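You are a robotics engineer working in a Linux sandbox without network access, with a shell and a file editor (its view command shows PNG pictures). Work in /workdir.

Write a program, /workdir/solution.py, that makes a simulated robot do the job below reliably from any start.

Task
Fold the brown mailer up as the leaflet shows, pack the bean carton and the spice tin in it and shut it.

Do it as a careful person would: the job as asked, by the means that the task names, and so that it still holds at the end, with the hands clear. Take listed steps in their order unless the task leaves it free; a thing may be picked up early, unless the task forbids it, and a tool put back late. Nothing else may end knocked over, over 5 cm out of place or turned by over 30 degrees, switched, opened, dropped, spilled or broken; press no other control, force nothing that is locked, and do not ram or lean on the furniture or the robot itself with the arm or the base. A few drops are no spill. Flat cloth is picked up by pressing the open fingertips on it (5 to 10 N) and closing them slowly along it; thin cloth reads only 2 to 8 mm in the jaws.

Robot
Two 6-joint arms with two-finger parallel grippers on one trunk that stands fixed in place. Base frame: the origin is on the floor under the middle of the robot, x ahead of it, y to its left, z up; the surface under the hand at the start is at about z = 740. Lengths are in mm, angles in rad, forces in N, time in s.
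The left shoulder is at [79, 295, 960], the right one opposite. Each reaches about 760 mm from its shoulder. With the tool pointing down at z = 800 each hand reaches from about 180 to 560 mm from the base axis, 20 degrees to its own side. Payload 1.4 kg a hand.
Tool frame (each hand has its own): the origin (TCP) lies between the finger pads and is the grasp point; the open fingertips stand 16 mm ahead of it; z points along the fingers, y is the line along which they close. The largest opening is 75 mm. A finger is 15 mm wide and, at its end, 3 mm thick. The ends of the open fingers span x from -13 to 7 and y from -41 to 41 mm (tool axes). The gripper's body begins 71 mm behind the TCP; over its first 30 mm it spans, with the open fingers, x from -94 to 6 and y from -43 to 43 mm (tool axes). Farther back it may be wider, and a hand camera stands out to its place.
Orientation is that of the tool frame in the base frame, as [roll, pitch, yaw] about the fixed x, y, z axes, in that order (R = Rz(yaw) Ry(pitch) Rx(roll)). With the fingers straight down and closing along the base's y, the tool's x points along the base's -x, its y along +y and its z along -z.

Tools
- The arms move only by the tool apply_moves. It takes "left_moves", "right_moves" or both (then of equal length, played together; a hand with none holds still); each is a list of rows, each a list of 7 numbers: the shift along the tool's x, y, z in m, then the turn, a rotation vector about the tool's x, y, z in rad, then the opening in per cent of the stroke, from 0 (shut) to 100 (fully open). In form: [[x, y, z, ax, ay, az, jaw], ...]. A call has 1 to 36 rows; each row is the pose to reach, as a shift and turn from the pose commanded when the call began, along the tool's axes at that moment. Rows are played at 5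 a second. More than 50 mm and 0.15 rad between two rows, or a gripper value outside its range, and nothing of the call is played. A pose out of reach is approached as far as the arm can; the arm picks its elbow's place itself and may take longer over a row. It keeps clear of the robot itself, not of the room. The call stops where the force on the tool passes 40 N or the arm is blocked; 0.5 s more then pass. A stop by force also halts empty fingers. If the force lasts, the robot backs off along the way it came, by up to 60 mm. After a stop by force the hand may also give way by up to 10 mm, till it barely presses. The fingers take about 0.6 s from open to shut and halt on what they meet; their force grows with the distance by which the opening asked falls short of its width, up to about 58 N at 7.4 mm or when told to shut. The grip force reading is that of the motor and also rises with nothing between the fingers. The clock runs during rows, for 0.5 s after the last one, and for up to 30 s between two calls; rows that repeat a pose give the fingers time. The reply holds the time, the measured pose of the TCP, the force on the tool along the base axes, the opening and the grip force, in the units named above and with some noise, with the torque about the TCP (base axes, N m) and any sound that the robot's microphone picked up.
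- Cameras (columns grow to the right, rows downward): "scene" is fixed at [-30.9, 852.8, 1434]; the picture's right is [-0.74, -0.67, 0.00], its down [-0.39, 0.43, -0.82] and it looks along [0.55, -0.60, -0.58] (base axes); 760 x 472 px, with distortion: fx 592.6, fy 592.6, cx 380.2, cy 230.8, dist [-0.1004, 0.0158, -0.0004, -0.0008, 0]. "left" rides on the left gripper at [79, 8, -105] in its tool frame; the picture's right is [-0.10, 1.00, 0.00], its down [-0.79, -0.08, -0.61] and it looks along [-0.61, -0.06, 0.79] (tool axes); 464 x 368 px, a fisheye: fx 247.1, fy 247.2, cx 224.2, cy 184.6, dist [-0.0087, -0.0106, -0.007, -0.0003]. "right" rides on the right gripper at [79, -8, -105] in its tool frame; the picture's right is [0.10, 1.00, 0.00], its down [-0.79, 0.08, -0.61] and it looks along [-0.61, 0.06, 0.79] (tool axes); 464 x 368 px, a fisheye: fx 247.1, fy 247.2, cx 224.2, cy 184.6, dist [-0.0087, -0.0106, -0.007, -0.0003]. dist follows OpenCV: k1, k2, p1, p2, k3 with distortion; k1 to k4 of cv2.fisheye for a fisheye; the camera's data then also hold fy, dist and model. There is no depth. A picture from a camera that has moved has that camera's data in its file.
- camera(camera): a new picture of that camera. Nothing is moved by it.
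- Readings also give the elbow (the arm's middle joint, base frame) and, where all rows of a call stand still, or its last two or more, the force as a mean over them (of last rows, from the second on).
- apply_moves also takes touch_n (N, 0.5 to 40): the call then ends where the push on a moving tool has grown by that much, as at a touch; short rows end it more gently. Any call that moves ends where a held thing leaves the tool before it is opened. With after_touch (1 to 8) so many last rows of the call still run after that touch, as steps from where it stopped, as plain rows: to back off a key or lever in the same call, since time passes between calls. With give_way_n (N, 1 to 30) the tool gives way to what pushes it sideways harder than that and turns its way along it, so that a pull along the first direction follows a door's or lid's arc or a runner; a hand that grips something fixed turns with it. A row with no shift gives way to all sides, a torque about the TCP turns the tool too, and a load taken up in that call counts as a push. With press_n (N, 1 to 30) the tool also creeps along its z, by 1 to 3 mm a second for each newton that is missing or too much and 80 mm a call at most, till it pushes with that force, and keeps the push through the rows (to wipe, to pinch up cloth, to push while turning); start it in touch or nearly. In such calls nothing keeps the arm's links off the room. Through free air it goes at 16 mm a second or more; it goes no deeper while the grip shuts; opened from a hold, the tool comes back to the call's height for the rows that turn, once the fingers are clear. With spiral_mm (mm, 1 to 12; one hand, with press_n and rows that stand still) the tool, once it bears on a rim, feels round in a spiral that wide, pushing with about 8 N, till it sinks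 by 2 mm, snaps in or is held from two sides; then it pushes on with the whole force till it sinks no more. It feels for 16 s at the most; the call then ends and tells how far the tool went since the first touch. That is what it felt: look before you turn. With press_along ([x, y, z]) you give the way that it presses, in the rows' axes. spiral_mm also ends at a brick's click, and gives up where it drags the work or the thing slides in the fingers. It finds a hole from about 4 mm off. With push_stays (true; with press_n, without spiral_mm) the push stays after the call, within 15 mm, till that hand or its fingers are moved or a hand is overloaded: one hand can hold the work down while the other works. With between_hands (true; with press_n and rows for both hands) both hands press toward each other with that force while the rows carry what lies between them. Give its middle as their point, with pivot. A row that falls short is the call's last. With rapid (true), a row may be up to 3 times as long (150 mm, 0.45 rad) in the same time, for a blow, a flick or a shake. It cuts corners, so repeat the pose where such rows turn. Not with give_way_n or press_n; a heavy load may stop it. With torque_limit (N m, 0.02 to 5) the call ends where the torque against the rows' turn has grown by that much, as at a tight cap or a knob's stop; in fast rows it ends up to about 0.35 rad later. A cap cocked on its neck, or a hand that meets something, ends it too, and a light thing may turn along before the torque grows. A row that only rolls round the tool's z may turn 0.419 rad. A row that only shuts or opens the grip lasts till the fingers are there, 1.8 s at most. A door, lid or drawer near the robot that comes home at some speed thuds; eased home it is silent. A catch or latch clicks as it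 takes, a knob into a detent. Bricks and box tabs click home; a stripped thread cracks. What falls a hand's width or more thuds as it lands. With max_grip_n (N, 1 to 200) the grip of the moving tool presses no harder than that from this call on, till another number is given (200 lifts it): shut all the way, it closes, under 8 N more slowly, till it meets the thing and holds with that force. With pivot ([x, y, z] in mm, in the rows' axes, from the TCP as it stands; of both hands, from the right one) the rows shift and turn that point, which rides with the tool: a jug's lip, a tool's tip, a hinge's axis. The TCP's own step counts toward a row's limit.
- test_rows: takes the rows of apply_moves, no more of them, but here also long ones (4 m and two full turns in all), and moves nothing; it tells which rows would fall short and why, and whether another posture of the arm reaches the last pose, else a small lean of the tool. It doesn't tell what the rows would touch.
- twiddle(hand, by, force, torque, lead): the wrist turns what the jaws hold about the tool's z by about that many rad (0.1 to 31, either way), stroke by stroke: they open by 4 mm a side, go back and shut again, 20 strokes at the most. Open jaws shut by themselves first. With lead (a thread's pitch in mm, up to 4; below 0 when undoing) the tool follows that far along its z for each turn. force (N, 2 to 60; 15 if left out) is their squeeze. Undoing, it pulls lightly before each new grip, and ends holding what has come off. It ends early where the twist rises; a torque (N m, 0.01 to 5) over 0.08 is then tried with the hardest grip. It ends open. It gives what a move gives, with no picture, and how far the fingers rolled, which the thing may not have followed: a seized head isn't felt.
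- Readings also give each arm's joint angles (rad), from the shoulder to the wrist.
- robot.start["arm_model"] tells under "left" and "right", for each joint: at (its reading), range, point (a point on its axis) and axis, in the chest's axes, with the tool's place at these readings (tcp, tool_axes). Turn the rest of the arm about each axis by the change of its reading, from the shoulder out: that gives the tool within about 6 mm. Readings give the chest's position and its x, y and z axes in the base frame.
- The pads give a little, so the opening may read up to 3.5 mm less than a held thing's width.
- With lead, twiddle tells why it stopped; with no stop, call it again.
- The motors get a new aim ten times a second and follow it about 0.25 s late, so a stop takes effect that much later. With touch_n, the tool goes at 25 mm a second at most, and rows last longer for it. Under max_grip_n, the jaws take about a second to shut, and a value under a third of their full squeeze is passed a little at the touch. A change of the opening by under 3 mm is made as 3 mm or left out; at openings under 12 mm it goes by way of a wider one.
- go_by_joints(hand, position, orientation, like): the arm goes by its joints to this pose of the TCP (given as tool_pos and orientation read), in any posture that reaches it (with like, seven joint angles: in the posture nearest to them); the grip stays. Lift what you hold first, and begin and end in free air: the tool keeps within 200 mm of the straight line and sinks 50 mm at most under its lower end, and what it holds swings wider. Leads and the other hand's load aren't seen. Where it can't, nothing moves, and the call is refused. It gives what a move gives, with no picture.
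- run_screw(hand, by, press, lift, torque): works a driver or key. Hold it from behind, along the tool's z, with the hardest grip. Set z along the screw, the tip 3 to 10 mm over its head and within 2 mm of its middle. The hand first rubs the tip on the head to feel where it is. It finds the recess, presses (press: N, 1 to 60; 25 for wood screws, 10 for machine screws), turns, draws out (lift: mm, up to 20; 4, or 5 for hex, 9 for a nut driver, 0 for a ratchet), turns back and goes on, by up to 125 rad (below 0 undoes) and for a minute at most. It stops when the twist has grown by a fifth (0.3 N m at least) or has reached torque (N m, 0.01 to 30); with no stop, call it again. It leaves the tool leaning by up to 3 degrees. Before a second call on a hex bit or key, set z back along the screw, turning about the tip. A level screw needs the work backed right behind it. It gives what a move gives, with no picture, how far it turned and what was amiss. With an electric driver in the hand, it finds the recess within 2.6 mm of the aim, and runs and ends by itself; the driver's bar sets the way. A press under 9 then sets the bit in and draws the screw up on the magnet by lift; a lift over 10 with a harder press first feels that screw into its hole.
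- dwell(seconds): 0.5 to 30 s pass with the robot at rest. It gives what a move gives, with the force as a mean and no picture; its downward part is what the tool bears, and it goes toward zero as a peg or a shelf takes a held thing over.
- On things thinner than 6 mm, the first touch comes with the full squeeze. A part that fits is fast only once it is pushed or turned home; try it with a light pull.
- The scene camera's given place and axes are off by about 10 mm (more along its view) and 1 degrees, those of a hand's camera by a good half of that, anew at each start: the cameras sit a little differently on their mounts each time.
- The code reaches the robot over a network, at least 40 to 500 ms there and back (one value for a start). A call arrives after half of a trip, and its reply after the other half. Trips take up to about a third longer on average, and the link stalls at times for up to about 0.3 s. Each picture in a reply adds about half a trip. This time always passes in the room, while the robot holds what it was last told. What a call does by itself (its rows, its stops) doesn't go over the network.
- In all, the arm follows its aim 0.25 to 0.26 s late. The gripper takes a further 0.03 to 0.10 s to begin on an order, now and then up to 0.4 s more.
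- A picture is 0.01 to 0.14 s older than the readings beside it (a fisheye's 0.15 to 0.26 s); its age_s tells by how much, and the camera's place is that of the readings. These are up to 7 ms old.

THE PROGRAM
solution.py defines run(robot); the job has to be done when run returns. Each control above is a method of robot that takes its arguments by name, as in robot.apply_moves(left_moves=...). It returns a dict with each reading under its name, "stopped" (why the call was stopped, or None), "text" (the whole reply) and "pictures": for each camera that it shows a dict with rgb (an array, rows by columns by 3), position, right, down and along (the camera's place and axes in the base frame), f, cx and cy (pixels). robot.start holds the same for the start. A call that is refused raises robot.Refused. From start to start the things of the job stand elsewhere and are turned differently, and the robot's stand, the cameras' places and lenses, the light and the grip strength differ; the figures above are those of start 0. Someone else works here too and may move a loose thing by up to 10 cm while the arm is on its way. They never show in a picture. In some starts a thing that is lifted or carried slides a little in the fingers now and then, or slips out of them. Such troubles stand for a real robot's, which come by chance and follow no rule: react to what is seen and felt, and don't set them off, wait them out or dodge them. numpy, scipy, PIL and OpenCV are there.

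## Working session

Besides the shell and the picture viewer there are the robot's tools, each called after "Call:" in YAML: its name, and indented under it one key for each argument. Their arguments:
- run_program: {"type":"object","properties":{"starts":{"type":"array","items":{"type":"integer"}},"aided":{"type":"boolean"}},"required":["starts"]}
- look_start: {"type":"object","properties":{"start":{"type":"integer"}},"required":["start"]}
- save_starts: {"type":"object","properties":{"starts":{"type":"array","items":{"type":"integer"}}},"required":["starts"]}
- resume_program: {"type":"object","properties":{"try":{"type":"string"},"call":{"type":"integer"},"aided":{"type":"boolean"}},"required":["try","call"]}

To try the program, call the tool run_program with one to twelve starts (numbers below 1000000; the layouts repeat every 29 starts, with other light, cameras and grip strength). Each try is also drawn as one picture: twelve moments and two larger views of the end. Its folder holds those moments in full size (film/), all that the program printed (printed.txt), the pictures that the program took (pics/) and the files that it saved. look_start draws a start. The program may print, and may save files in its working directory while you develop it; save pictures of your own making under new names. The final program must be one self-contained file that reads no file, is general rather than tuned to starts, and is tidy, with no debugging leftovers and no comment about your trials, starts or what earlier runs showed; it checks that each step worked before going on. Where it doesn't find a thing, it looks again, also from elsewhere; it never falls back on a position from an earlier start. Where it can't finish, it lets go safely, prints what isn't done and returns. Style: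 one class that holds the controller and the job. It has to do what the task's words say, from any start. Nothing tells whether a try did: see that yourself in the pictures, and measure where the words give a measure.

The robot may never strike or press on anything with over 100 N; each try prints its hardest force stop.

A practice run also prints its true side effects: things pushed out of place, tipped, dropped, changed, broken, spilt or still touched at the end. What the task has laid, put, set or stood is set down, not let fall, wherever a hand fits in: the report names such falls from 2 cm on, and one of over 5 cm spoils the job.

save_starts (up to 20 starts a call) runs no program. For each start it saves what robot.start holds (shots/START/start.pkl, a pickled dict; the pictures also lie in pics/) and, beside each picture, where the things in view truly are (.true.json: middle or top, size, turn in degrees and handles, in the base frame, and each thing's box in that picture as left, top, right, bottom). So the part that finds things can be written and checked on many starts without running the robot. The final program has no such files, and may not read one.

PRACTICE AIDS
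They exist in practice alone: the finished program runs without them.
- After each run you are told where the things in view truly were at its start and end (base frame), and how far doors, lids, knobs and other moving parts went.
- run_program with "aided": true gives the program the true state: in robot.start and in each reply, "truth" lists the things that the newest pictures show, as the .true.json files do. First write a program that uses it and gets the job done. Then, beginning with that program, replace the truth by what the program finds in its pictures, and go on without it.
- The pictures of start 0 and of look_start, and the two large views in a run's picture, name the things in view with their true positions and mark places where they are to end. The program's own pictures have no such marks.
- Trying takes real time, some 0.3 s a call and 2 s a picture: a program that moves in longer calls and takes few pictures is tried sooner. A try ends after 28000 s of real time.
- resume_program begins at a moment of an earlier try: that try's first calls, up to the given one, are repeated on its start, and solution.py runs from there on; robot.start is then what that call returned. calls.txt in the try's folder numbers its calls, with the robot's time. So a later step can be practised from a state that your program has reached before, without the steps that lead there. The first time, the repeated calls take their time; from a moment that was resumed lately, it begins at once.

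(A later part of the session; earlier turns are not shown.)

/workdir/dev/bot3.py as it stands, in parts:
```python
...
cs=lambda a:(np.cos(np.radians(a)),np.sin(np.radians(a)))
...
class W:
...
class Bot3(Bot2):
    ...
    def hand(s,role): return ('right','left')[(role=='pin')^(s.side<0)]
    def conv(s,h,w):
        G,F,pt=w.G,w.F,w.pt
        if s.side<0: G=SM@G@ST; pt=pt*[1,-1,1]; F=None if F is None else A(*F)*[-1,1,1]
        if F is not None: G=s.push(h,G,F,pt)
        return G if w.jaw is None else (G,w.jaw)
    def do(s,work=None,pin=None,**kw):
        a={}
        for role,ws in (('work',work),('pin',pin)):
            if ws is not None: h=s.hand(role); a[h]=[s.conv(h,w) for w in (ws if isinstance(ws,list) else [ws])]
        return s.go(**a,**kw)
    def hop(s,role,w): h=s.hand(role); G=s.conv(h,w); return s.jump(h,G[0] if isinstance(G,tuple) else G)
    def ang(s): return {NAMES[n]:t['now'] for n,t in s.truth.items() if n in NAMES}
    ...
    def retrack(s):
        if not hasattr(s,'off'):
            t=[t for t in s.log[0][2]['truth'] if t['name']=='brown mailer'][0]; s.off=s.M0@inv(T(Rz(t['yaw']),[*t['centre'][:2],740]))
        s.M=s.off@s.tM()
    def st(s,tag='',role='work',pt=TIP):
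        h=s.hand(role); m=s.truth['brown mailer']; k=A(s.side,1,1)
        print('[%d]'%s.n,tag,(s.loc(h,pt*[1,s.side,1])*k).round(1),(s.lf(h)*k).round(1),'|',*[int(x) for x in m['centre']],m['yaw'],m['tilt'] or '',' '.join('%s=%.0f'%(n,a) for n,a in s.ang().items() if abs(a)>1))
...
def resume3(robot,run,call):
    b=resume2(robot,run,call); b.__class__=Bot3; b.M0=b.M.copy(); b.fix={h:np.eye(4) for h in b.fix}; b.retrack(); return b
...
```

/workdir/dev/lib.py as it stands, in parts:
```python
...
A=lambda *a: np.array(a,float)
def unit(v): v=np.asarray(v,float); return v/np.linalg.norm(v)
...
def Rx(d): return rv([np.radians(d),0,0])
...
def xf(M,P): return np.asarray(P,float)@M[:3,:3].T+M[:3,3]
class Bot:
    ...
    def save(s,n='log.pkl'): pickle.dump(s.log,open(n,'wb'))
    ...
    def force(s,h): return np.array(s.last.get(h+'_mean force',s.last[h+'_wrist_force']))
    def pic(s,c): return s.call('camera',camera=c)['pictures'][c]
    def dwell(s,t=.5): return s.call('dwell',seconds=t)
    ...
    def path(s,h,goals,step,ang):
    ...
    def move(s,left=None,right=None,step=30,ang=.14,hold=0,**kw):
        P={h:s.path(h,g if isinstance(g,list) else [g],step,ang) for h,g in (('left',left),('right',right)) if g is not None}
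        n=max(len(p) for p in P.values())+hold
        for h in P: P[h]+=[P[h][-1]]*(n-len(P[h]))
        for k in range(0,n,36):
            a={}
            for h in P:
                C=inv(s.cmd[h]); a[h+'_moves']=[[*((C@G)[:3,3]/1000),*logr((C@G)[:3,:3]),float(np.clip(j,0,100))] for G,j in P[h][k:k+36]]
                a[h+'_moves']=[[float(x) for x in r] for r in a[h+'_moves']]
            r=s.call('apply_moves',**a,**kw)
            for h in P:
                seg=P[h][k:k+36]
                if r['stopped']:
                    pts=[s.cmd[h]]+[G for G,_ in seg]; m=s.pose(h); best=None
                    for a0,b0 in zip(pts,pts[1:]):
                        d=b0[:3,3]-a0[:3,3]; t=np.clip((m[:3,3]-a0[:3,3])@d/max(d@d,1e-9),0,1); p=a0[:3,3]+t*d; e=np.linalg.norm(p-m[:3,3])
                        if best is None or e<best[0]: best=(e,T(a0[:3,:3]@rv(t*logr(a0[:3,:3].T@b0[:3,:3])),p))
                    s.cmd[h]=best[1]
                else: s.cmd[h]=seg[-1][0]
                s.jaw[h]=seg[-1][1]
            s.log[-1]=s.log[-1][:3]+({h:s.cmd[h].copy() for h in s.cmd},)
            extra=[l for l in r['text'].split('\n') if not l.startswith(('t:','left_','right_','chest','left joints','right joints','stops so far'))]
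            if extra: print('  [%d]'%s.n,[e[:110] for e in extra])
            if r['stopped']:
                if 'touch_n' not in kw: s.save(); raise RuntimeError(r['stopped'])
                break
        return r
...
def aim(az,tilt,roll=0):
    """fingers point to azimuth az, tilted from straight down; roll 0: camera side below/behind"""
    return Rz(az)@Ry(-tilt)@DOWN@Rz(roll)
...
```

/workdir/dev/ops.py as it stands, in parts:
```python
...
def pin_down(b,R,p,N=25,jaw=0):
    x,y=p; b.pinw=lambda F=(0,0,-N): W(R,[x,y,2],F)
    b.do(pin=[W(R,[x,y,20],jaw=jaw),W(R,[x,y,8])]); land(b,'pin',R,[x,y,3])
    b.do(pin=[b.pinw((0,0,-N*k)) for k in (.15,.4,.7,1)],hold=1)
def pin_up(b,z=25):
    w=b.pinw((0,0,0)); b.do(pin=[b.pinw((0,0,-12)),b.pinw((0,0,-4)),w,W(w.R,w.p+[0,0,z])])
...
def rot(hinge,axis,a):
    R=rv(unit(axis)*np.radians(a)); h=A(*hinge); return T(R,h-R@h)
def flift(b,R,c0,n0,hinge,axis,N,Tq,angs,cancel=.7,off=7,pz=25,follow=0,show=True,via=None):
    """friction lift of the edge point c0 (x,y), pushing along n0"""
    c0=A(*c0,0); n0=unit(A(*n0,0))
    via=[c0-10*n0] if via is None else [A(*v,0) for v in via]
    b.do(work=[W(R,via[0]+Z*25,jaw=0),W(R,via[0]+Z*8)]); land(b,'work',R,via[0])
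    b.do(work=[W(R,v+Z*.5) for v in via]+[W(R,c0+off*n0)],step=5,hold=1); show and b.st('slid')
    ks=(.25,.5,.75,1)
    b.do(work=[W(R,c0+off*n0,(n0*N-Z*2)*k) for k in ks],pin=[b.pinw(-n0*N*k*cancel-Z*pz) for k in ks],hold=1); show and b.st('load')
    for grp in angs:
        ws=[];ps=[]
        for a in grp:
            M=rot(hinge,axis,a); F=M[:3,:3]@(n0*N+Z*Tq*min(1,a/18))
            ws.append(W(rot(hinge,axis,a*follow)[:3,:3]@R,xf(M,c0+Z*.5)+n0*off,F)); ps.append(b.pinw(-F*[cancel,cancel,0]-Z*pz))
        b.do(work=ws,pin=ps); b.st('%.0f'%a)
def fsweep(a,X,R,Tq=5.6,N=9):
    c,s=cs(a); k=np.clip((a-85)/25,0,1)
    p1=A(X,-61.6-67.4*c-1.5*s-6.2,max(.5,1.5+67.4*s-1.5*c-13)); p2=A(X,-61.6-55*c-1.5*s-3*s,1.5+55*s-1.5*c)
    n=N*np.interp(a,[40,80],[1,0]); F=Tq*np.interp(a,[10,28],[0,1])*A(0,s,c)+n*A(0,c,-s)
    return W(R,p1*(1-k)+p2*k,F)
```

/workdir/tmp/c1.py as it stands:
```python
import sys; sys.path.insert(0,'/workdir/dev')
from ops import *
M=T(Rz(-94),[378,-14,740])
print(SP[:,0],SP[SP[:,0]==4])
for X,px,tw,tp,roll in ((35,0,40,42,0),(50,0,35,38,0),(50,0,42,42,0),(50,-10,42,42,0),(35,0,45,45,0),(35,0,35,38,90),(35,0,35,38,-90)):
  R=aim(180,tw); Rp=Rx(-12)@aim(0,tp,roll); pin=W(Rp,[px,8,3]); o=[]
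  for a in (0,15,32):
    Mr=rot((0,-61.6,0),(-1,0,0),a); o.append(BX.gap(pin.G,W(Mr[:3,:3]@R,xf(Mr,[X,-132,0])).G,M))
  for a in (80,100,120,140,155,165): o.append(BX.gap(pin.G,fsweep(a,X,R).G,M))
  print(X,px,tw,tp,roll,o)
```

```bash
cd /workdir; sed -i 's/^print(SP.*/SP=BX.SP; print(SP[SP[:,0]>=3])/' tmp/c1.py; python3 tmp/c1.py
```

```text
[[   3.     95.67   37.37  -29.87   -5.23]
 [   3.     10.7     9.94  -22.86   20.82]
 [   3.     -0.72    7.25  -49.34   24.98]
 [   3.     -5.12    2.11  -20.81   28.67]
 [   3.     -4.25    1.1     0.02    9.99]
 [   4.    -90.34  -34.99  -78.18    9.84]
 [   4.    -46.86  -48.93  -83.68    1.64]
 [   4.      3.    -43.56  -77.94    1.97]
 [   4.    -95.     30.32  -68.51    7.36]
 [   4.    -44.19   27.39  -75.8     3.77]
 [   4.      3.26   36.05  -78.44    5.19]
 [   4.     27.72  -12.12 -124.34   -4.27]
 [   4.     65.34   -4.3  -117.48    2.74]
 [   4.     89.94    8.16 -121.67   14.28]
 [   4.    -50.15   -7.03  -26.98    2.66]
 [   4.      3.79    0.14  -43.48    4.97]
 [   4.    -15.75    9.87  -18.7     4.69]
 [   4.    -20.73  -12.61    5.08    4.25]
 [   4.     14.73   -7.26    4.03    4.84]]
35 0 40 42 0 [76, 41, 6, 41, 25, 6, -3, -5, -3]
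50 0 35 38 0 [75, 40, 2, 38, 23, 5, -4, -4, -4]
50 0 42 42 0 [80, 47, 21, 51, 33, 19, 12, 4, 3]
50 -10 42 42 0 [83, 51, 26, 56, 38, 27, 20, 13, 9]
35 0 45 45 0 [80, 46, 20, 50, 31, 17, 10, 1, 1]
35 0 35 38 90 [-1000, -1000, -1000, -1000, -1000, -1000, -1000, -1000, -1000]
35 0 35 38 -90 [73, 60, 52, 69, 69, 62, 47, 37, 30]
```

```bash
cd /workdir; cat > solution.py <<'EOF'
import sys; sys.path.insert(0,'/workdir/dev')
from ops import *
def run(robot):
    b=resume3(robot,'013',38)
    R=aim(180,33); Rp=Rx(-5)@aim(0,35,-90); X=32
    b.hop('pin',W(Rp,[5,8,60])); b.hop('work',W(R,[X,-139,60]))
    pin_down(b,Rp,(5,8),N=26)
    flift(b,R,(X,-129),(0,1),(0,-61.6,0),(-1,0,0),15,5.7,[np.arange(4,33.1,4)],pz=26,follow=1)
    b.do(work=[W(R,[X,-132,42]),W(R,[X,-142,20])],pin=b.pinw(),step=15); b.st('free')
    a0=b.ang()['front']
    if a0<5: return
    w=fsweep(a0,X,R); b.do(work=[W(R,w.p+[0,-10,1]),W(R,w.p+[0,2,0])],step=8,hold=1); b.st('in')
    for grp in (np.r_[a0,a0,np.arange(a0+6,50,6)],np.arange(52,91,7),np.arange(96,121,6),(127,134,140),(145,150,150),(155,155),(160,160)):
        ws=[fsweep(a,X,R) for a in grp]
        b.do(work=ws,pin=[b.pinw(-w.F*[.7,.7,0]-Z*np.interp(a,[60,120],[26,15])) for w,a in zip(ws,grp)]); b.st('%d'%grp[-1])
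    ws=[fsweep(a,X,R,0) for a in (150,135,120,100)]; b.do(work=ws+[W(R,[X,-85,70]),W(R,[X+40,-85,110])],pin=b.pinw((0,0,-15))); b.st('free')
    pin_up(b,90); b.st('free'); b.pic('scene')
    b.save()
EOF
```

```text
(no output)
```

Call:
resume_program:
  try: "013_start12"
  call: 38
  aided: true

```text
start 12: the program ran to its end; ended at 75 s after 12 calls; force stops 0; side effects: sampler is still touched; picture: runs/050_start12/film.png
truly, at the start (base frame, mm): brown mailer middle [376.0, -12.0, 741.0], turned -94.0 degrees; bean carton middle [499.0, 350.0, 751.0], turned -21.0 degrees; brown mailer inside top [380.0, -13.0, 743.0], turned -94.0 degrees; spice tin middle [559.0, -252.0, 749.0], turned -167.0 degrees; brown mailer right inner wall middle [361.0, -223.0, 741.0], turned to 0.0 degrees (shut 90.0, open 0.0); brown mailer right wall top middle [364.0, -187.0, 741.0], turned to 0.0 degrees (shut 90.0, open 0.0); brown mailer right outer wall middle [367.0, -149.0, 741.0], turned to 0.0 degrees (shut 90.0, open 0.0); brown mailer right front ear middle [273.0, -133.0, 741.0], turned to -0.0 degrees (shut 90.0, open 0.0); brown mailer left inner wall middle [391.0, 199.0, 741.0], turned to 0.0 degrees (shut 90.0, open 0.0); brown mailer right back ear middle [461.0, -146.0, 741.0], turned to 0.0 degrees (shut 90.0, open 0.0); brown mailer left wall top middle [388.0, 162.0, 741.0], turned to 0.0 degrees (shut 90.0, open 0.0); brown mailer left front ear middle [291.0, 122.0, 741.0], turned to -0.0 degrees (shut 90.0, open 0.0)
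truly, at the end (base frame, mm): brown mailer middle [383.0, -14.0, 741.0], turned -93.0 degrees; bean carton middle [499.0, 350.0, 751.0], turned -21.0 degrees; brown mailer inside top [387.0, -14.0, 743.0], turned -93.0 degrees; spice tin middle [559.0, -252.0, 749.0], turned -167.0 degrees; brown mailer front wall middle [288.0, -9.0, 743.0], turned to 1.7 degrees (shut 90.0, open 0.0); brown mailer back wall middle [478.0, -18.0, 742.0], turned to 0.0 degrees (shut 90.0, open 0.0); brown mailer right front ear middle [283.0, -137.0, 742.0], turned to 0.0 degrees (shut 90.0, open 0.0); brown mailer left outer wall middle [389.0, 124.0, 742.0], turned to 0.1 degrees (shut 90.0, open 0.0); brown mailer left back ear middle [483.0, 109.0, 742.0], turned to 0.0 degrees (shut 90.0, open 0.0); brown mailer right outer wall middle [376.0, -151.0, 742.0], turned to 0.1 degrees (shut 90.0, open 0.0); brown mailer left front ear middle [295.0, 118.0, 742.0], turned to 0.0 degrees (shut 90.0, open 0.0); brown mailer left wall top middle [391.0, 161.0, 742.0], turned to 0.0 degrees (shut 90.0, open 0.0); brown mailer right back ear middle [471.0, -146.0, 742.0], turned to 0.0 degrees (shut 90.0, open 0.0); brown mailer lid middle [572.0, -23.0, 742.0], turned to -0.0 degrees (shut 90.0, open 0.0); brown mailer right wall top middle [375.0, -188.0, 742.0], turned to 0.0 degrees (shut 90.0, open 0.0); brown mailer left inner wall middle [393.0, 198.0, 742.0], turned to 0.0 degrees (shut 90.0, open 0.0)
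truly, parts that move: brown mailer right inner wall turns from 90 (shut) to 0 (open) degrees: 0 at the start, 0 to 0 on the way, -0 at the end; brown mailer right wall top turns from 90 (shut) to 0 (open) degrees: 0 at the start, 0 to 0 on the way, 0 at the end; brown mailer right outer wall turns from 90 (shut) to 0 (open) degrees: 0 at the start, 0 to 0.1 on the way, 0.1 at the end; brown mailer right front ear turns from 90 (shut) to 0 (open) degrees: -0 at the start, -0 to -0 on the way, 0 at the end; brown mailer left inner wall turns from 90 (shut) to 0 (open) degrees: 0 at the start, 0 to 0 on the way, 0 at the end; brown mailer right back ear turns from 90 (shut) to 0 (open) degrees: 0 at the start, 0 to 0 on the way, 0 at the end; brown mailer left wall top turns from 90 (shut) to 0 (open) degrees: 0 at the start, 0 to 0 on the way, 0 at the end; brown mailer left front ear turns from 90 (shut) to 0 (open) degrees: -0 at the start, -0 to -0 on the way, 0 at the end
   touch left 7.0 4.4 2.2 2.2 [-0.5  1.9  5.1]
   touch right 4.0 3.0 0.7 0.7 [-4.8 -9.7 27.6]
[47] slid [  35.9 -136.8    0.3] [ 6.2 -6.6 13.7] | 377 -14 741 -94.0  
[48] load [  35.9 -125.3    0.9] [  2.2 -15.3   8.5] | 378 -14 741 -94.0  
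[49] 32 [ 16.9 -47.7  24.6] [ 0.2 -2.3  1.5] | 383 -14 741 -93.0  front=2
[50] free [  34.3 -144.1   20.4] [0.9 0.4 1.6] | 383 -14 741 -93.0  front=2
```

```bash
cd /workdir; cat >> dev/ops.py <<'EOF'
def touch(b,G,show=False):
    d={h:-1. for h in G}
    b.go(**{h:at(G[h][0],G[h][1]+Z*5) for h in G},step=3,hold=1); f0={h:b.force(h)[2] for h in G}; g0={h:b.loc(h)[2]-G[h][1][2]-5 for h in G}
    for it in range(9):
        b.go(**{h:at(G[h][0],G[h][1]-Z*d[h]) for h in G},step=3,hold=1)
        gap={h:b.loc(h)[2]-(G[h][1][2]-d[h]) for h in G}; f={h:b.force(h)[2] for h in G}
        on={h:(gap[h]>2.5 and f[h]>4.5) or f[h]>9 for h in G}
        if all(on.values()): break
        for h in G: d[h]+=2*(not on[h])
    for h in G:
        e=G[h][1][2]-.07*f[h]-b.loc(h)[2]; b.fix[h]=T(None,Z*e)@b.fix[h]
        if show: print('   touch',h,d[h],'gap %.1f/%.1f f %.1f/%.1f fix %.1f'%(g0[h],gap[h],f0[h],f[h],b.fix[h][2,3]))
EOF
python3 - <<'EOF'
s=open('/workdir/dev/ops.py').read()
s=s.replace("rot(hinge,axis,a*follow)","rot(hinge,axis,max(0,a-lag)*follow)").replace("via=None):","via=None,lag=0):")
open('/workdir/dev/ops.py','w').write(s)
s=open('/workdir/solution.py').read()
s=s.replace("flift(b,R,(X,-129),(0,1),(0,-61.6,0),(-1,0,0),15,5.7,[np.arange(4,33.1,4)],pz=26,follow=1)","flift(b,Rx(4)@R,(X,-129),(0,1),(0,-61.6,0),(-1,0,0),17,5.7,[(3,6,9,12),(16,20),(24,28,32)],pz=26,follow=1,lag=10,cancel=.9)")
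open('/workdir/solution.py','w').write(s)
EOF
```

```text
(no output)
```

Call:
resume_program:
  try: "013_start12"
  call: 38
  aided: true

```text
start 12: the program ran to its end; ended at 85 s after 21 calls; force stops 0; side effects: sampler is still touched; picture: runs/051_start12/film.png
truly, at the start (base frame, mm): brown mailer middle [376.0, -12.0, 741.0], turned -94.0 degrees; bean carton middle [499.0, 350.0, 751.0], turned -21.0 degrees; brown mailer inside top [380.0, -13.0, 743.0], turned -94.0 degrees; spice tin middle [559.0, -252.0, 749.0], turned -167.0 degrees; brown mailer right inner wall middle [361.0, -223.0, 741.0], turned to 0.0 degrees (shut 90.0, open 0.0); brown mailer right wall top middle [364.0, -187.0, 741.0], turned to 0.0 degrees (shut 90.0, open 0.0); brown mailer right outer wall middle [367.0, -149.0, 741.0], turned to 0.0 degrees (shut 90.0, open 0.0); brown mailer right front ear middle [273.0, -133.0, 741.0], turned to -0.0 degrees (shut 90.0, open 0.0); brown mailer left inner wall middle [391.0, 199.0, 741.0], turned to 0.0 degrees (shut 90.0, open 0.0); brown mailer right back ear middle [461.0, -146.0, 741.0], turned to 0.0 degrees (shut 90.0, open 0.0); brown mailer left wall top middle [388.0, 162.0, 741.0], turned to 0.0 degrees (shut 90.0, open 0.0); brown mailer left front ear middle [291.0, 122.0, 741.0], turned to -0.0 degrees (shut 90.0, open 0.0)
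truly, at the end (base frame, mm): brown mailer middle [362.0, -13.0, 741.0], turned -94.0 degrees; bean carton middle [499.0, 350.0, 751.0], turned -21.0 degrees; brown mailer inside top [366.0, -13.0, 743.0], turned -94.0 degrees; spice tin middle [559.0, -252.0, 749.0], turned -167.0 degrees; brown mailer front wall middle [267.0, -7.0, 742.0], turned to 0.9 degrees (shut 90.0, open 0.0); brown mailer back wall middle [458.0, -19.0, 742.0], turned to 0.0 degrees (shut 90.0, open 0.0); brown mailer right front ear middle [261.0, -134.0, 742.0], turned to 0.0 degrees (shut 90.0, open 0.0); brown mailer left outer wall middle [371.0, 125.0, 742.0], turned to 0.1 degrees (shut 90.0, open 0.0); brown mailer left back ear middle [464.0, 109.0, 742.0], turned to 0.1 degrees (shut 90.0, open 0.0); brown mailer right outer wall middle [354.0, -150.0, 742.0], turned to 0.1 degrees (shut 90.0, open 0.0); brown mailer left front ear middle [276.0, 120.0, 742.0], turned to 0.0 degrees (shut 90.0, open 0.0); brown mailer left wall top middle [373.0, 162.0, 742.0], turned to 0.0 degrees (shut 90.0, open 0.0); brown mailer right back ear middle [449.0, -146.0, 742.0], turned to 0.1 degrees (shut 90.0, open 0.0); brown mailer lid middle [551.0, -24.0, 742.0], turned to -0.0 degrees (shut 90.0, open 0.0); brown mailer right wall top middle [352.0, -187.0, 742.0], turned to 0.0 degrees (shut 90.0, open 0.0); brown mailer left inner wall middle [375.0, 199.0, 742.0], turned to 0.0 degrees (shut 90.0, open 0.0)
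truly, parts that move: brown mailer right inner wall turns from 90 (shut) to 0 (open) degrees: 0 at the start, 0 to 0 on the way, 0 at the end; brown mailer right wall top turns from 90 (shut) to 0 (open) degrees: 0 at the start, 0 to 0 on the way, 0 at the end; brown mailer right outer wall turns from 90 (shut) to 0 (open) degrees: 0 at the start, 0 to 0.1 on the way, 0.1 at the end; brown mailer right front ear turns from 90 (shut) to 0 (open) degrees: -0 at the start, -0 to -0 on the way, 0 at the end; brown mailer left inner wall turns from 90 (shut) to 0 (open) degrees: 0 at the start, 0 to 0 on the way, 0 at the end; brown mailer right back ear turns from 90 (shut) to 0 (open) degrees: 0 at the start, 0 to 0.1 on the way, 0.1 at the end; brown mailer left wall top turns from 90 (shut) to 0 (open) degrees: 0 at the start, 0 to 0 on the way, 0 at the end; brown mailer left front ear turns from 90 (shut) to 0 (open) degrees: -0 at the start, -0 to -0 on the way, 0 at the end
   touch left 9.0 gap 0.5/6.4 f 1.7/5.8 fix 2.2
   touch right 1.0 gap 0.8/1.2 f 1.9/11.6 fix -1.0
[54] slid [  34.3 -137.5   -0.9] [ 2.2 -6.4  8.1] | 377 -16 741 -94.0  
[55] load [  34.5 -123.5    0.2] [  1.3 -15.7   6.8] | 378 -16 741 -94.0  
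[56] 12 [  33.6 -121.2   13. ] [ -0.1 -16.7  -3.2] | 378 -16 741 -94.0  front=10
[57] 20 [ 15.7 -59.7  37.6] [-0.9 -1.1  0.4] | 374 -15 741 -93.0  
[58] 32 [ 15.8 -36.2  39. ] [ 1.  -1.4  0.3] | 362 -13 741 -94.0  
[59] free [  34.7 -144.4   19.8] [-0.8  0.8  2.3] | 362 -13 741 -94.0
```

```bash
cd /workdir; cat >> dev/ops.py <<'EOF'
def land(b,role,R,p,pt=TIP):
    w=W(R,p,pt=pt); G=b.conv(b.hand(role),w); touch(b,{b.hand(role):(G[:3,:3],xf(G,TIP))},True)
def plift(b,R,c0,n0,hinge,axis,N,Tq,angs,cancel=.6,off=5,pz=25,follow=1,lag=0,g=75,gap=10):
    """friction lift with the pad of the outer finger"""
    c0=A(*c0,0); n0=unit(A(*n0,0)); pt=A(5,-np.sign(R[:,1]@n0)*g/2,16); Wp=lambda R,p,F=None,**k: W(R,p,F,pt=pt,**k)
    v=c0-gap*n0
    b.do(work=[Wp(R,v+Z*25,jaw=g/.75),Wp(R,v+Z*8)]); land(b,'work',R,v,pt)
    b.do(work=[Wp(R,v+Z*1),Wp(R,c0+off*n0+Z*.5)],step=5,hold=1); b.st('slid',pt=pt)
    ks=(.25,.5,.75,1)
    b.do(work=[Wp(R,c0+off*n0,(n0*N-Z*2)*k) for k in ks],pin=[b.pinw(-n0*N*k*cancel-Z*pz) for k in ks],hold=1); b.st('load',pt=pt)
    for grp in angs:
        ws=[];ps=[]
        for a in grp:
            M=rot(hinge,axis,a); F=M[:3,:3]@(n0*N+Z*Tq*min(1,a/14))
            ws.append(Wp(rot(hinge,axis,max(0,a-lag)*follow)[:3,:3]@R,xf(M,c0+Z*.5)+n0*off,F)); ps.append(b.pinw(-F*[cancel,cancel,0]-Z*pz))
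        b.do(work=ws,pin=ps); b.st('%.0f'%a,pt=pt)
    return pt
EOF
cat > solution.py <<'EOF'
import sys; sys.path.insert(0,'/workdir/dev')
from ops import *
def run(robot):
    b=resume3(robot,'013',38)
    R=aim(180,25); Rp=Rx(-5)@aim(0,40,-90); X=32
    b.hop('pin',W(Rp,[5,12,60])); b.hop('work',W(R,[X,-100,60]))
    pin_down(b,Rp,(5,12),N=26)
    pt=plift(b,Rx(-5)@R,(X,-129),(0,1),(0,-61.6,0),(-1,0,0),14,5.7,[(3,6,9,12),(16,20),(24,28,32)],pz=26)
    b.pic('right'); b.pic('left')
    b.save()
EOF
```

```text
(no output)
```

Call:
resume_program:
  try: "013_start12"
  call: 38
  aided: true

```text
start 12: the program ran to its end; ended at 83 s after 21 calls; force stops 0; side effects: sampler is still touched; picture: runs/052_start12/film.png
truly, at the start (base frame, mm): brown mailer middle [376.0, -12.0, 741.0], turned -94.0 degrees; bean carton middle [499.0, 350.0, 751.0], turned -21.0 degrees; brown mailer inside top [380.0, -13.0, 743.0], turned -94.0 degrees; spice tin middle [559.0, -252.0, 749.0], turned -167.0 degrees; brown mailer right inner wall middle [361.0, -223.0, 741.0], turned to 0.0 degrees (shut 90.0, open 0.0); brown mailer right wall top middle [364.0, -187.0, 741.0], turned to 0.0 degrees (shut 90.0, open 0.0); brown mailer right outer wall middle [367.0, -149.0, 741.0], turned to 0.0 degrees (shut 90.0, open 0.0); brown mailer right front ear middle [273.0, -133.0, 741.0], turned to -0.0 degrees (shut 90.0, open 0.0); brown mailer left inner wall middle [391.0, 199.0, 741.0], turned to 0.0 degrees (shut 90.0, open 0.0); brown mailer right back ear middle [461.0, -146.0, 741.0], turned to 0.0 degrees (shut 90.0, open 0.0); brown mailer left wall top middle [388.0, 162.0, 741.0], turned to 0.0 degrees (shut 90.0, open 0.0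); brown mailer left front ear middle [291.0, 122.0, 741.0], turned to -0.0 degrees (shut 90.0, open 0.0)
truly, at the end (base frame, mm): brown mailer middle [378.0, -16.0, 741.0], turned -94.0 degrees; bean carton middle [499.0, 350.0, 751.0], turned -21.0 degrees; brown mailer inside top [382.0, -16.0, 743.0], turned -94.0 degrees; spice tin middle [559.0, -252.0, 749.0], turned -167.0 degrees; brown mailer front wall middle [283.0, -9.0, 741.0], turned to -0.0 degrees (shut 90.0, open 0.0); brown mailer back wall middle [473.0, -22.0, 741.0], turned to 0.0 degrees (shut 90.0, open 0.0); brown mailer left outer wall middle [387.0, 121.0, 741.0], turned to 0.0 degrees (shut 90.0, open 0.0); brown mailer right outer wall middle [369.0, -153.0, 741.0], turned to 0.0 degrees (shut 90.0, open 0.0); brown mailer right front ear middle [275.0, -137.0, 742.0], turned to 0.0 degrees (shut 90.0, open 0.0); brown mailer left back ear middle [481.0, 105.0, 742.0], turned to 0.0 degrees (shut 90.0, open 0.0); brown mailer left front ear middle [293.0, 118.0, 742.0], turned to 0.0 degrees (shut 90.0, open 0.0); brown mailer right back ear middle [463.0, -149.0, 742.0], turned to 0.0 degrees (shut 90.0, open 0.0); brown mailer left wall top middle [390.0, 159.0, 742.0], turned to -0.0 degrees (shut 90.0, open 0.0); brown mailer right wall top middle [366.0, -190.0, 742.0], turned to -0.0 degrees (shut 90.0, open 0.0); brown mailer lid middle [567.0, -29.0, 741.0], turned to -0.0 degrees (shut 90.0, open 0.0); brown mailer left inner wall middle [392.0, 195.0, 742.0], turned to -0.0 degrees (shut 90.0, open 0.0)
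truly, parts that move: brown mailer right inner wall turns from 90 (shut) to 0 (open) degrees: 0 at the start, 0 to 0 on the way, -0 at the end; brown mailer right wall top turns from 90 (shut) to 0 (open) degrees: 0 at the start, 0 to 0 on the way, -0 at the end; brown mailer right outer wall turns from 90 (shut) to 0 (open) degrees: 0 at the start, 0 to 0 on the way, 0 at the end; brown mailer right front ear turns from 90 (shut) to 0 (open) degrees: -0 at the start, -0 to -0 on the way, 0 at the end; brown mailer left inner wall turns from 90 (shut) to 0 (open) degrees: 0 at the start, 0 to 0 on the way, -0 at the end; brown mailer right back ear turns from 90 (shut) to 0 (open) degrees: 0 at the start, 0 to 0 on the way, 0 at the end; brown mailer left wall top turns from 90 (shut) to 0 (open) degrees: 0 at the start, 0 to 0 on the way, -0 at the end; brown mailer left front ear turns from 90 (shut) to 0 (open) degrees: -0 at the start, -0 to -0 on the way, 0 at the end
   touch left 9.0 gap 0.4/6.2 f 1.5/5.1 fix 2.4
   touch right -1.0 gap 2.7/5.3 f 7.2/25.2 fix -8.0
[53] slid [  33.1 -134.3    3.1] [ 1.7 -5.1  5.2] | 378 -16 741 -94.0  
[54] load [ 19.5 -73.2   1.1] [ 0.9 -1.5  0.5] | 378 -16 741 -94.0  
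[55] 12 [ 13.4 -65.7   9.8] [ 1.7 -2.3  1.2] | 378 -16 741 -94.0  
[56] 20 [ 16.5 -64.2  10.1] [ 0.9 -1.7  1.4] | 378 -16 741 -94.0  
[57] 32 [ 17.9 -68.3  22.3] [10.4 -5.3 16.1] | 378 -16 741 -94.0
```

```bash
cd /workdir; sed -i 's/plift(b,Rx(-5)@R/plift(b,Rx(7)@R/' solution.py
```

```text
(no output)
```

Call:
resume_program:
  try: "013_start12"
  call: 38
  aided: true

```text
start 12: the program ran to its end; ended at 84 s after 22 calls; force stops 0; side effects: sampler is still touched; picture: runs/053_start12/film.png
truly, at the start (base frame, mm): brown mailer middle [376.0, -12.0, 741.0], turned -94.0 degrees; bean carton middle [499.0, 350.0, 751.0], turned -21.0 degrees; brown mailer inside top [380.0, -13.0, 743.0], turned -94.0 degrees; spice tin middle [559.0, -252.0, 749.0], turned -167.0 degrees; brown mailer right inner wall middle [361.0, -223.0, 741.0], turned to 0.0 degrees (shut 90.0, open 0.0); brown mailer right wall top middle [364.0, -187.0, 741.0], turned to 0.0 degrees (shut 90.0, open 0.0); brown mailer right outer wall middle [367.0, -149.0, 741.0], turned to 0.0 degrees (shut 90.0, open 0.0); brown mailer right front ear middle [273.0, -133.0, 741.0], turned to -0.0 degrees (shut 90.0, open 0.0); brown mailer left inner wall middle [391.0, 199.0, 741.0], turned to 0.0 degrees (shut 90.0, open 0.0); brown mailer right back ear middle [461.0, -146.0, 741.0], turned to 0.0 degrees (shut 90.0, open 0.0); brown mailer left wall top middle [388.0, 162.0, 741.0], turned to 0.0 degrees (shut 90.0, open 0.0); brown mailer left front ear middle [291.0, 122.0, 741.0], turned to -0.0 degrees (shut 90.0, open 0.0)
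truly, at the end (base frame, mm): brown mailer middle [379.0, -16.0, 741.0], turned -94.0 degrees; bean carton middle [499.0, 350.0, 751.0], turned -21.0 degrees; brown mailer inside top [383.0, -16.0, 743.0], turned -94.0 degrees; spice tin middle [559.0, -252.0, 749.0], turned -167.0 degrees; brown mailer back wall middle [474.0, -22.0, 742.0], turned to 0.0 degrees (shut 90.0, open 0.0); brown mailer front wall middle [284.0, -10.0, 742.0], turned to 0.0 degrees (shut 90.0, open 0.0); brown mailer right outer wall middle [370.0, -153.0, 742.0], turned to 0.0 degrees (shut 90.0, open 0.0); brown mailer left outer wall middle [387.0, 121.0, 742.0], turned to 0.0 degrees (shut 90.0, open 0.0); brown mailer right front ear middle [277.0, -137.0, 742.0], turned to -0.0 degrees (shut 90.0, open 0.0); brown mailer left back ear middle [481.0, 105.0, 742.0], turned to 0.0 degrees (shut 90.0, open 0.0); brown mailer left front ear middle [293.0, 117.0, 742.0], turned to 0.0 degrees (shut 90.0, open 0.0); brown mailer right wall top middle [368.0, -191.0, 742.0], turned to -0.0 degrees (shut 90.0, open 0.0); brown mailer right back ear middle [465.0, -149.0, 742.0], turned to 0.0 degrees (shut 90.0, open 0.0); brown mailer left wall top middle [390.0, 158.0, 742.0], turned to 0.0 degrees (shut 90.0, open 0.0); brown mailer lid middle [568.0, -28.0, 742.0], turned to -0.0 degrees (shut 90.0, open 0.0); brown mailer right inner wall middle [365.0, -227.0, 742.0], turned to -0.0 degrees (shut 90.0, open 0.0)
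truly, parts that move: brown mailer right inner wall turns from 90 (shut) to 0 (open) degrees: 0 at the start, 0 to 0 on the way, -0 at the end; brown mailer right wall top turns from 90 (shut) to 0 (open) degrees: 0 at the start, 0 to 0 on the way, -0 at the end; brown mailer right outer wall turns from 90 (shut) to 0 (open) degrees: 0 at the start, 0 to 0 on the way, 0 at the end; brown mailer right front ear turns from 90 (shut) to 0 (open) degrees: -0 at the start, -0 to -0 on the way, -0 at the end; brown mailer left inner wall turns from 90 (shut) to 0 (open) degrees: 0 at the start, 0 to 0 on the way, 0 at the end; brown mailer right back ear turns from 90 (shut) to 0 (open) degrees: 0 at the start, 0 to 0 on the way, 0 at the end; brown mailer left wall top turns from 90 (shut) to 0 (open) degrees: 0 at the start, 0 to 0 on the way, 0 at the end; brown mailer left front ear turns from 90 (shut) to 0 (open) degrees: -0 at the start, -0 to -0 on the way, 0 at the end
   touch left 7.0 gap 0.6/4.6 f 1.5/4.6 fix 2.1
   touch right 3.0 gap 1.4/2.6 f 1.7/15.3 fix -0.6
[54] slid [  31.8 -126.9    0.9] [ 1.7 -2.1  0.9] | 378 -16 741 -94.0  
[55] load [  32.  -122.1    1. ] [  2.1 -14.1   1.4] | 378 -16 741 -94.0  
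[56] 12 [ 21.2 -86.6  17. ] [-0.1  0.3  0.3] | 379 -16 741 -94.0  
[57] 20 [ 14.7 -59.3  20.7] [ 1.2 -2.   0.7] | 379 -16 741 -94.0  
[58] 32 [ 17.8 -54.8  19.5] [ 0.8 -2.6  0.6] | 379 -16 741 -94.0
```

```bash
cd /workdir; cat > solution.py <<'EOF'
import sys; sys.path.insert(0,'/workdir/dev')
from ops import *
def run(robot):
    b=resume3(robot,'013',38)
    R0=aim(180,25); Rp=Rx(-5)@aim(0,40,-90); X=32
    b.hop('pin',W(Rp,[5,12,60])); b.hop('work',W(R0,[X,-130,60]))
    pin_down(b,Rp,(5,12),N=26); n0=A(0,1,0); c0=A(X,-129,0); N=15
    for g,lean in ((0,0),(0,6),(0,12),(0,20),(75,4),(75,10),(75,18),(0,0)):
        b.retrack(); R=Rx(lean)@R0; pt=A(5,g/2,16); Wp=lambda R,p,F=None,**k: W(R,p,F,pt=pt,**k); v=c0-10*n0
        b.do(work=[Wp(R,v+Z*25,jaw=g/.75),Wp(R,v+Z*8)],pin=b.pinw()); land(b,'work',R,v,pt)
        b.do(work=[Wp(R,v+Z*1.5),Wp(R,c0+5*n0+Z*1)],step=5,hold=1)
        b.do(work=[Wp(R,c0+5*n0-Z*1,-Z*4)],hold=1); o='%d %d: dn %.1f F%.0f '%(g,lean,b.loc('right',pt)[2],b.lf('right')[2])
        ks=(.33,.67,1)
        b.do(work=[Wp(R,c0+5*n0-Z*1,n0*N*k-Z*4) for k in ks],pin=[b.pinw(-n0*N*k*.6-Z*26) for k in ks],hold=1); z0=b.loc('right',pt)[2]; o+='load %.1f %s |'%(z0,b.lf('right')[1:].round())
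        def rep():
            a=b.ang()['front']; p=b.loc('right',pt); return ' %.1f/%.2f'%(a,p[2]-67.4*cs(a)[1]-z0) if p[1]<-110 else ' X'
        for a in (2,5,8,11):
            M=rot((0,-61.6,0),(-1,0,0),a); F=M[:3,:3]@(n0*N+Z*5.7*min(1,a/16))
            b.do(work=Wp(M[:3,:3]@R,xf(M,c0+Z*.5)+n0*5,F)); o+=rep()
            if o[-1]=='X': break
        else:
            o+=' |'
            for t in (1,3): b.dwell(t); o+=rep()
        print(o)
        b.do(work=[Wp(R,c0-8*n0+Z*25)],pin=b.pinw(),hold=1)
    b.st()
EOF
```

```text
(no output)
```

Call:
resume_program:
  try: "013_start12"
  call: 38
  aided: true

```text
start 12: the program ran to its end; ended at 247 s after 130 calls; force stops 0; side effects: sampler is still touched; picture: runs/054_start12/film.png
truly, at the start (base frame, mm): brown mailer middle [376.0, -12.0, 741.0], turned -94.0 degrees; bean carton middle [499.0, 350.0, 751.0], turned -21.0 degrees; brown mailer inside top [380.0, -13.0, 743.0], turned -94.0 degrees; spice tin middle [559.0, -252.0, 749.0], turned -167.0 degrees; brown mailer right inner wall middle [361.0, -223.0, 741.0], turned to 0.0 degrees (shut 90.0, open 0.0); brown mailer right wall top middle [364.0, -187.0, 741.0], turned to 0.0 degrees (shut 90.0, open 0.0); brown mailer right outer wall middle [367.0, -149.0, 741.0], turned to 0.0 degrees (shut 90.0, open 0.0); brown mailer right front ear middle [273.0, -133.0, 741.0], turned to -0.0 degrees (shut 90.0, open 0.0); brown mailer left inner wall middle [391.0, 199.0, 741.0], turned to 0.0 degrees (shut 90.0, open 0.0); brown mailer right back ear middle [461.0, -146.0, 741.0], turned to 0.0 degrees (shut 90.0, open 0.0); brown mailer left wall top middle [388.0, 162.0, 741.0], turned to 0.0 degrees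 (shut 90.0, open 0.0); brown mailer left front ear middle [291.0, 122.0, 741.0], turned to -0.0 degrees (shut 90.0, open 0.0)
truly, at the end (base frame, mm): brown mailer middle [388.0, -19.0, 741.0], turned -91.0 degrees; bean carton middle [499.0, 350.0, 751.0], turned -21.0 degrees; brown mailer inside top [392.0, -19.0, 743.0], turned -91.0 degrees; spice tin middle [559.0, -252.0, 749.0], turned -167.0 degrees; brown mailer back wall middle [484.0, -20.0, 742.0], turned to 0.0 degrees (shut 90.0, open 0.0); brown mailer front wall middle [293.0, -17.0, 741.0], turned to -0.0 degrees (shut 90.0, open 0.0); brown mailer left outer wall middle [391.0, 119.0, 742.0], turned to 0.1 degrees (shut 90.0, open 0.0); brown mailer left back ear middle [485.0, 107.0, 742.0], turned to 0.1 degrees (shut 90.0, open 0.0); brown mailer right outer wall middle [386.0, -156.0, 742.0], turned to 0.1 degrees (shut 90.0, open 0.0); brown mailer left front ear middle [297.0, 111.0, 742.0], turned to 0.0 degrees (shut 90.0, open 0.0); brown mailer left wall top middle [392.0, 156.0, 742.0], turned to 0.0 degrees (shut 90.0, open 0.0); brown mailer right back ear middle [480.0, -148.0, 742.0], turned to 0.1 degrees (shut 90.0, open 0.0); brown mailer right front ear middle [292.0, -144.0, 742.0], turned to 0.0 degrees (shut 90.0, open 0.0); brown mailer lid middle [578.0, -22.0, 742.0], turned to -0.0 degrees (shut 90.0, open 0.0); brown mailer right wall top middle [385.0, -193.0, 742.0], turned to -0.0 degrees (shut 90.0, open 0.0); brown mailer left inner wall middle [392.0, 193.0, 742.0], turned to 0.0 degrees (shut 90.0, open 0.0)
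truly, parts that move: brown mailer right inner wall turns from 90 (shut) to 0 (open) degrees: 0 at the start, 0 to 0 on the way, 0 at the end; brown mailer right wall top turns from 90 (shut) to 0 (open) degrees: 0 at the start, 0 to 0 on the way, -0 at the end; brown mailer right outer wall turns from 90 (shut) to 0 (open) degrees: 0 at the start, 0 to 0.1 on the way, 0.1 at the end; brown mailer right front ear turns from 90 (shut) to 0 (open) degrees: -0 at the start, -0 to -0 on the way, 0 at the end; brown mailer left inner wall turns from 90 (shut) to 0 (open) degrees: 0 at the start, 0 to 0 on the way, 0 at the end; brown mailer right back ear turns from 90 (shut) to 0 (open) degrees: 0 at the start, 0 to 0.1 on the way, 0.1 at the end; brown mailer left wall top turns from 90 (shut) to 0 (open) degrees: 0 at the start, 0 to 0 on the way, 0 at the end; brown mailer left front ear turns from 90 (shut) to 0 (open) degrees: -0 at the start, -0 to -0 on the way, 0 at the end
   touch left 7.0 gap 0.1/4.6 f 1.5/5.2 fix 2.0
   touch right 3.0 gap 0.8/2.2 f 0.9/17.4 fix -0.4
0 0: dn -1.2 F11 load -0.2 [-14.   4.] | 2.3/0.43 6.0/0.02 9.2/0.00 12.0/-0.20 | 12.1/-0.12 12.1/-0.11
   touch right 3.0 gap 0.2/2.1 f 2.1/17.9 fix -0.7
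0 6: dn -1.2 F11 load -0.2 [-15.   9.] | 1.2/1.03 4.2/0.76 8.8/0.27 11.8/0.14 | 11.8/0.12 11.8/0.22
   touch right 3.0 gap -0.9/2.3 f 2.2/21.7 fix -1.5
0 12: dn 0.4 F20 load 16.1 [-2.  2.] | X
  [89] ["right hand out of reach, approached as far as the arm can: row 2 (row 2: the arm would meet the robot's body; "]
  [90] ["right hand out of reach, approached as far as the arm can: row 2 (row 2: the arm would meet the robot's body; "]
  [91] ["right hand out of reach, approached as far as the arm can: row 2 (row 2: the arm would meet the robot's body; "]
   touch right 17.0 gap 7.2/26.8 f 2.2/0.8 fix -13.4
0 20: dn 23.4 F0 load 42.4 [-1.  1.] | X
   touch right 17.0 gap 26.7/27.6 f 1.7/1.5 fix -26.0
75 4: dn 25.8 F2 load 33.5 [-2.  0.] | X
   touch right 17.0 gap 26.6/27.5 f 1.5/0.6 fix -38.6
75 10: dn 24.3 F0 load 36.5 [-1.  0.] | X
   touch right 17.0 gap 27.2/27.6 f 2.3/0.7 fix -51.3
75 18: dn 24.8 F2 load 40.6 [-0.  1.] | X
   touch right 17.0 gap 25.9/28.1 f 0.8/1.6 fix -64.5
0 0: dn 24.5 F0 load 38.2 [-1.  1.] | X
[168]  [  31.9 -132.9   52.4] [-1.9  2.1 -1.2] | 388 -19 741 -91.0
```

```bash
cd /workdir; python3 - <<'EOF'
s=open('dev/lib.py').read()
s=s.replace("            if r['stopped']:\n                if 'touch_n'","            if 'out of reach' in r['text']: s.save(); raise RuntimeError(r['text'][r['text'].find('out of reach')-12:][:400])\n            if r['stopped']:\n                if 'touch_n'")
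open('dev/lib.py','w').write(s)
EOF
cat >> dev/ops.py <<'EOF'
def flift(b,R,c0,n0,hinge,axis,N,Tq,angs,cancel=.55,off=5,pz=25,lag=7,gap=10,dn=4):
    c0=A(*c0,0); n0=unit(A(*n0,0)); v=c0-gap*n0
    b.do(work=[W(R,v+Z*25,jaw=0),W(R,v+Z*8)]); land(b,'work',R,v)
    b.do(work=[W(R,v+Z*1.5),W(R,c0+off*n0+Z*1)],step=5,hold=1)
    ks=(0,0,.33,.67,1)
    b.do(work=[W(R,c0+off*n0-Z,n0*N*k-Z*dn) for k in ks],pin=[b.pinw(-n0*N*k*cancel-Z*pz) for k in ks],hold=1); b.st('load')
    for grp in angs:
        ws=[];ps=[]
        for a in grp:
            M=rot(hinge,axis,a); F=M[:3,:3]@(n0*N+Z*Tq*min(1,a/16))
            ws.append(W(rot(hinge,axis,max(0,a-lag))[:3,:3]@R,xf(M,c0+Z*.5)+n0*off,F)); ps.append(b.pinw(-F*[cancel,cancel,0]-Z*pz))
        b.do(work=ws,pin=ps); b.st('%.0f'%a)
EOF
cat > solution.py <<'EOF'
import sys; sys.path.insert(0,'/workdir/dev')
from ops import *
def run(robot):
    b=resume3(robot,'013',38)
    R=aim(180,28); Rp=Rx(-5)@aim(0,35,-90); X=32
    b.hop('pin',W(Rp,[5,8,60])); b.hop('work',W(R,[X,-139,60]))
    pin_down(b,Rp,(5,8),N=26)
    flift(b,R,(X,-129),(0,1),(0,-61.6,0),(-1,0,0),22,5.7,[(2,5,8,11,14),(17,20),(23,26,29)],pz=26)
    b.do(work=[W(R,[X,-132,38]),W(R,[X,-142,20])],pin=b.pinw(),step=15); b.st('free')
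    a0=b.ang()['front']
    if a0<5: return
    R=aim(180,33)
    w=fsweep(a0,X,R); b.do(work=[W(R,w.p+[0,-10,1]),W(R,w.p+[0,2,0])],step=8,hold=1); b.st('in')
    for grp in (np.r_[a0,a0,np.arange(a0+6,50,6)],np.arange(52,91,7),np.arange(96,121,6),(127,134,140),(145,150,150),(155,155),(160,160)):
        ws=[fsweep(a,X,R) for a in grp]
        b.do(work=ws,pin=[b.pinw(-w.F*[.6,.6,0]-Z*np.interp(a,[60,120],[26,15])) for w,a in zip(ws,grp)]); b.st('%d'%grp[-1])
    ws=[fsweep(a,X,R,0) for a in (150,135,120,100)]; b.do(work=ws+[W(R,[X,-85,70]),W(R,[X+40,-85,110])],pin=b.pinw((0,0,-15))); b.st('free')
    pin_up(b,90); b.st('free'); b.pic('scene')
    b.save()
EOF
```

```text
(no output)
```

Call:
resume_program:
  try: "013_start12"
  call: 38
  aided: true

```text
start 12: the program ran to its end; ended at 86 s after 21 calls; force stops 0; side effects: sampler is still touched; picture: runs/055_start12/film.png
truly, at the start (base frame, mm): brown mailer middle [376.0, -12.0, 741.0], turned -94.0 degrees; bean carton middle [499.0, 350.0, 751.0], turned -21.0 degrees; brown mailer inside top [380.0, -13.0, 743.0], turned -94.0 degrees; spice tin middle [559.0, -252.0, 749.0], turned -167.0 degrees; brown mailer right inner wall middle [361.0, -223.0, 741.0], turned to 0.0 degrees (shut 90.0, open 0.0); brown mailer right wall top middle [364.0, -187.0, 741.0], turned to 0.0 degrees (shut 90.0, open 0.0); brown mailer right outer wall middle [367.0, -149.0, 741.0], turned to 0.0 degrees (shut 90.0, open 0.0); brown mailer right front ear middle [273.0, -133.0, 741.0], turned to -0.0 degrees (shut 90.0, open 0.0); brown mailer left inner wall middle [391.0, 199.0, 741.0], turned to 0.0 degrees (shut 90.0, open 0.0); brown mailer right back ear middle [461.0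, -146.0, 741.0], turned to 0.0 degrees (shut 90.0, open 0.0); brown mailer left wall top middle [388.0, 162.0, 741.0], turned to 0.0 degrees (shut 90.0, open 0.0); brown mailer left front ear middle [291.0, 122.0, 741.0], turned to -0.0 degrees (shut 90.0, open 0.0)
truly, at the end (base frame, mm): brown mailer middle [387.0, -14.0, 741.0], turned -92.0 degrees; bean carton middle [499.0, 350.0, 751.0], turned -21.0 degrees; brown mailer inside top [391.0, -14.0, 743.0], turned -92.0 degrees; spice tin middle [559.0, -252.0, 749.0], turned -167.0 degrees; brown mailer front wall middle [292.0, -11.0, 742.0], turned to 0.7 degrees (shut 90.0, open 0.0); brown mailer back wall middle [483.0, -17.0, 742.0], turned to 0.0 degrees (shut 90.0, open 0.0); brown mailer right front ear middle [290.0, -139.0, 742.0], turned to 0.0 degrees (shut 90.0, open 0.0); brown mailer left outer wall middle [391.0, 123.0, 742.0], turned to 0.1 degrees (shut 90.0, open 0.0); brown mailer left back ear middle [485.0, 111.0, 742.0], turned to 0.1 degrees (shut 90.0, open 0.0); brown mailer right outer wall middle [383.0, -151.0, 742.0], turned to 0.1 degrees (shut 90.0, open 0.0); brown mailer left front ear middle [297.0, 116.0, 742.0], turned to 0.1 degrees (shut 90.0, open 0.0); brown mailer left wall top middle [392.0, 161.0, 742.0], turned to 0.0 degrees (shut 90.0, open 0.0); brown mailer right back ear middle [478.0, -144.0, 742.0], turned to 0.1 degrees (shut 90.0, open 0.0); brown mailer lid middle [577.0, -19.0, 742.0], turned to -0.0 degrees (shut 90.0, open 0.0); brown mailer right wall top middle [382.0, -189.0, 742.0], turned to 0.0 degrees (shut 90.0, open 0.0); brown mailer left inner wall middle [393.0, 198.0, 742.0], turned to 0.0 degrees (shut 90.0, open 0.0)
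truly, parts that move: brown mailer right inner wall turns from 90 (shut) to 0 (open) degrees: 0 at the start, 0 to 0 on the way, -0 at the end; brown mailer right wall top turns from 90 (shut) to 0 (open) degrees: 0 at the start, 0 to 0 on the way, 0 at the end; brown mailer right outer wall turns from 90 (shut) to 0 (open) degrees: 0 at the start, 0 to 0.1 on the way, 0.1 at the end; brown mailer right front ear turns from 90 (shut) to 0 (open) degrees: -0 at the start, -0 to -0 on the way, 0 at the end; brown mailer left inner wall turns from 90 (shut) to 0 (open) degrees: 0 at the start, 0 to 0 on the way, 0 at the end; brown mailer right back ear turns from 90 (shut) to 0 (open) degrees: 0 at the start, 0 to 0.1 on the way, 0.1 at the end; brown mailer left wall top turns from 90 (shut) to 0 (open) degrees: 0 at the start, 0 to 0 on the way, 0 at the end; brown mailer left front ear turns from 90 (shut) to 0 (open) degrees: -0 at the start, -0 to 0.1 on the way, 0.1 at the end
   touch left 7.0 gap 0.3/4.7 f 1.5/5.2 fix 1.9
   touch right 3.0 gap 1.2/2.2 f 1.4/20.4 fix -0.7
[55] load [  32.3 -123.7    0.4] [  1.9 -20.2   5.8] | 378 -14 741 -94.0  
[56] 14 [  6.7 -34.4  40.7] [ 1.5 -1.6  1. ] | 387 -14 741 -92.0  
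[57] 20 [  7.7 -28.3  37.9] [ 1.  -1.5  0.5] | 387 -14 741 -92.0  
[58] 29 [ 10.5 -22.9  32.2] [ 1.3 -3.3  1. ] | 387 -14 741 -92.0  
[59] free [  35.1 -143.6   20.4] [0.4 0.  0.9] | 387 -14 741 -92.0
```

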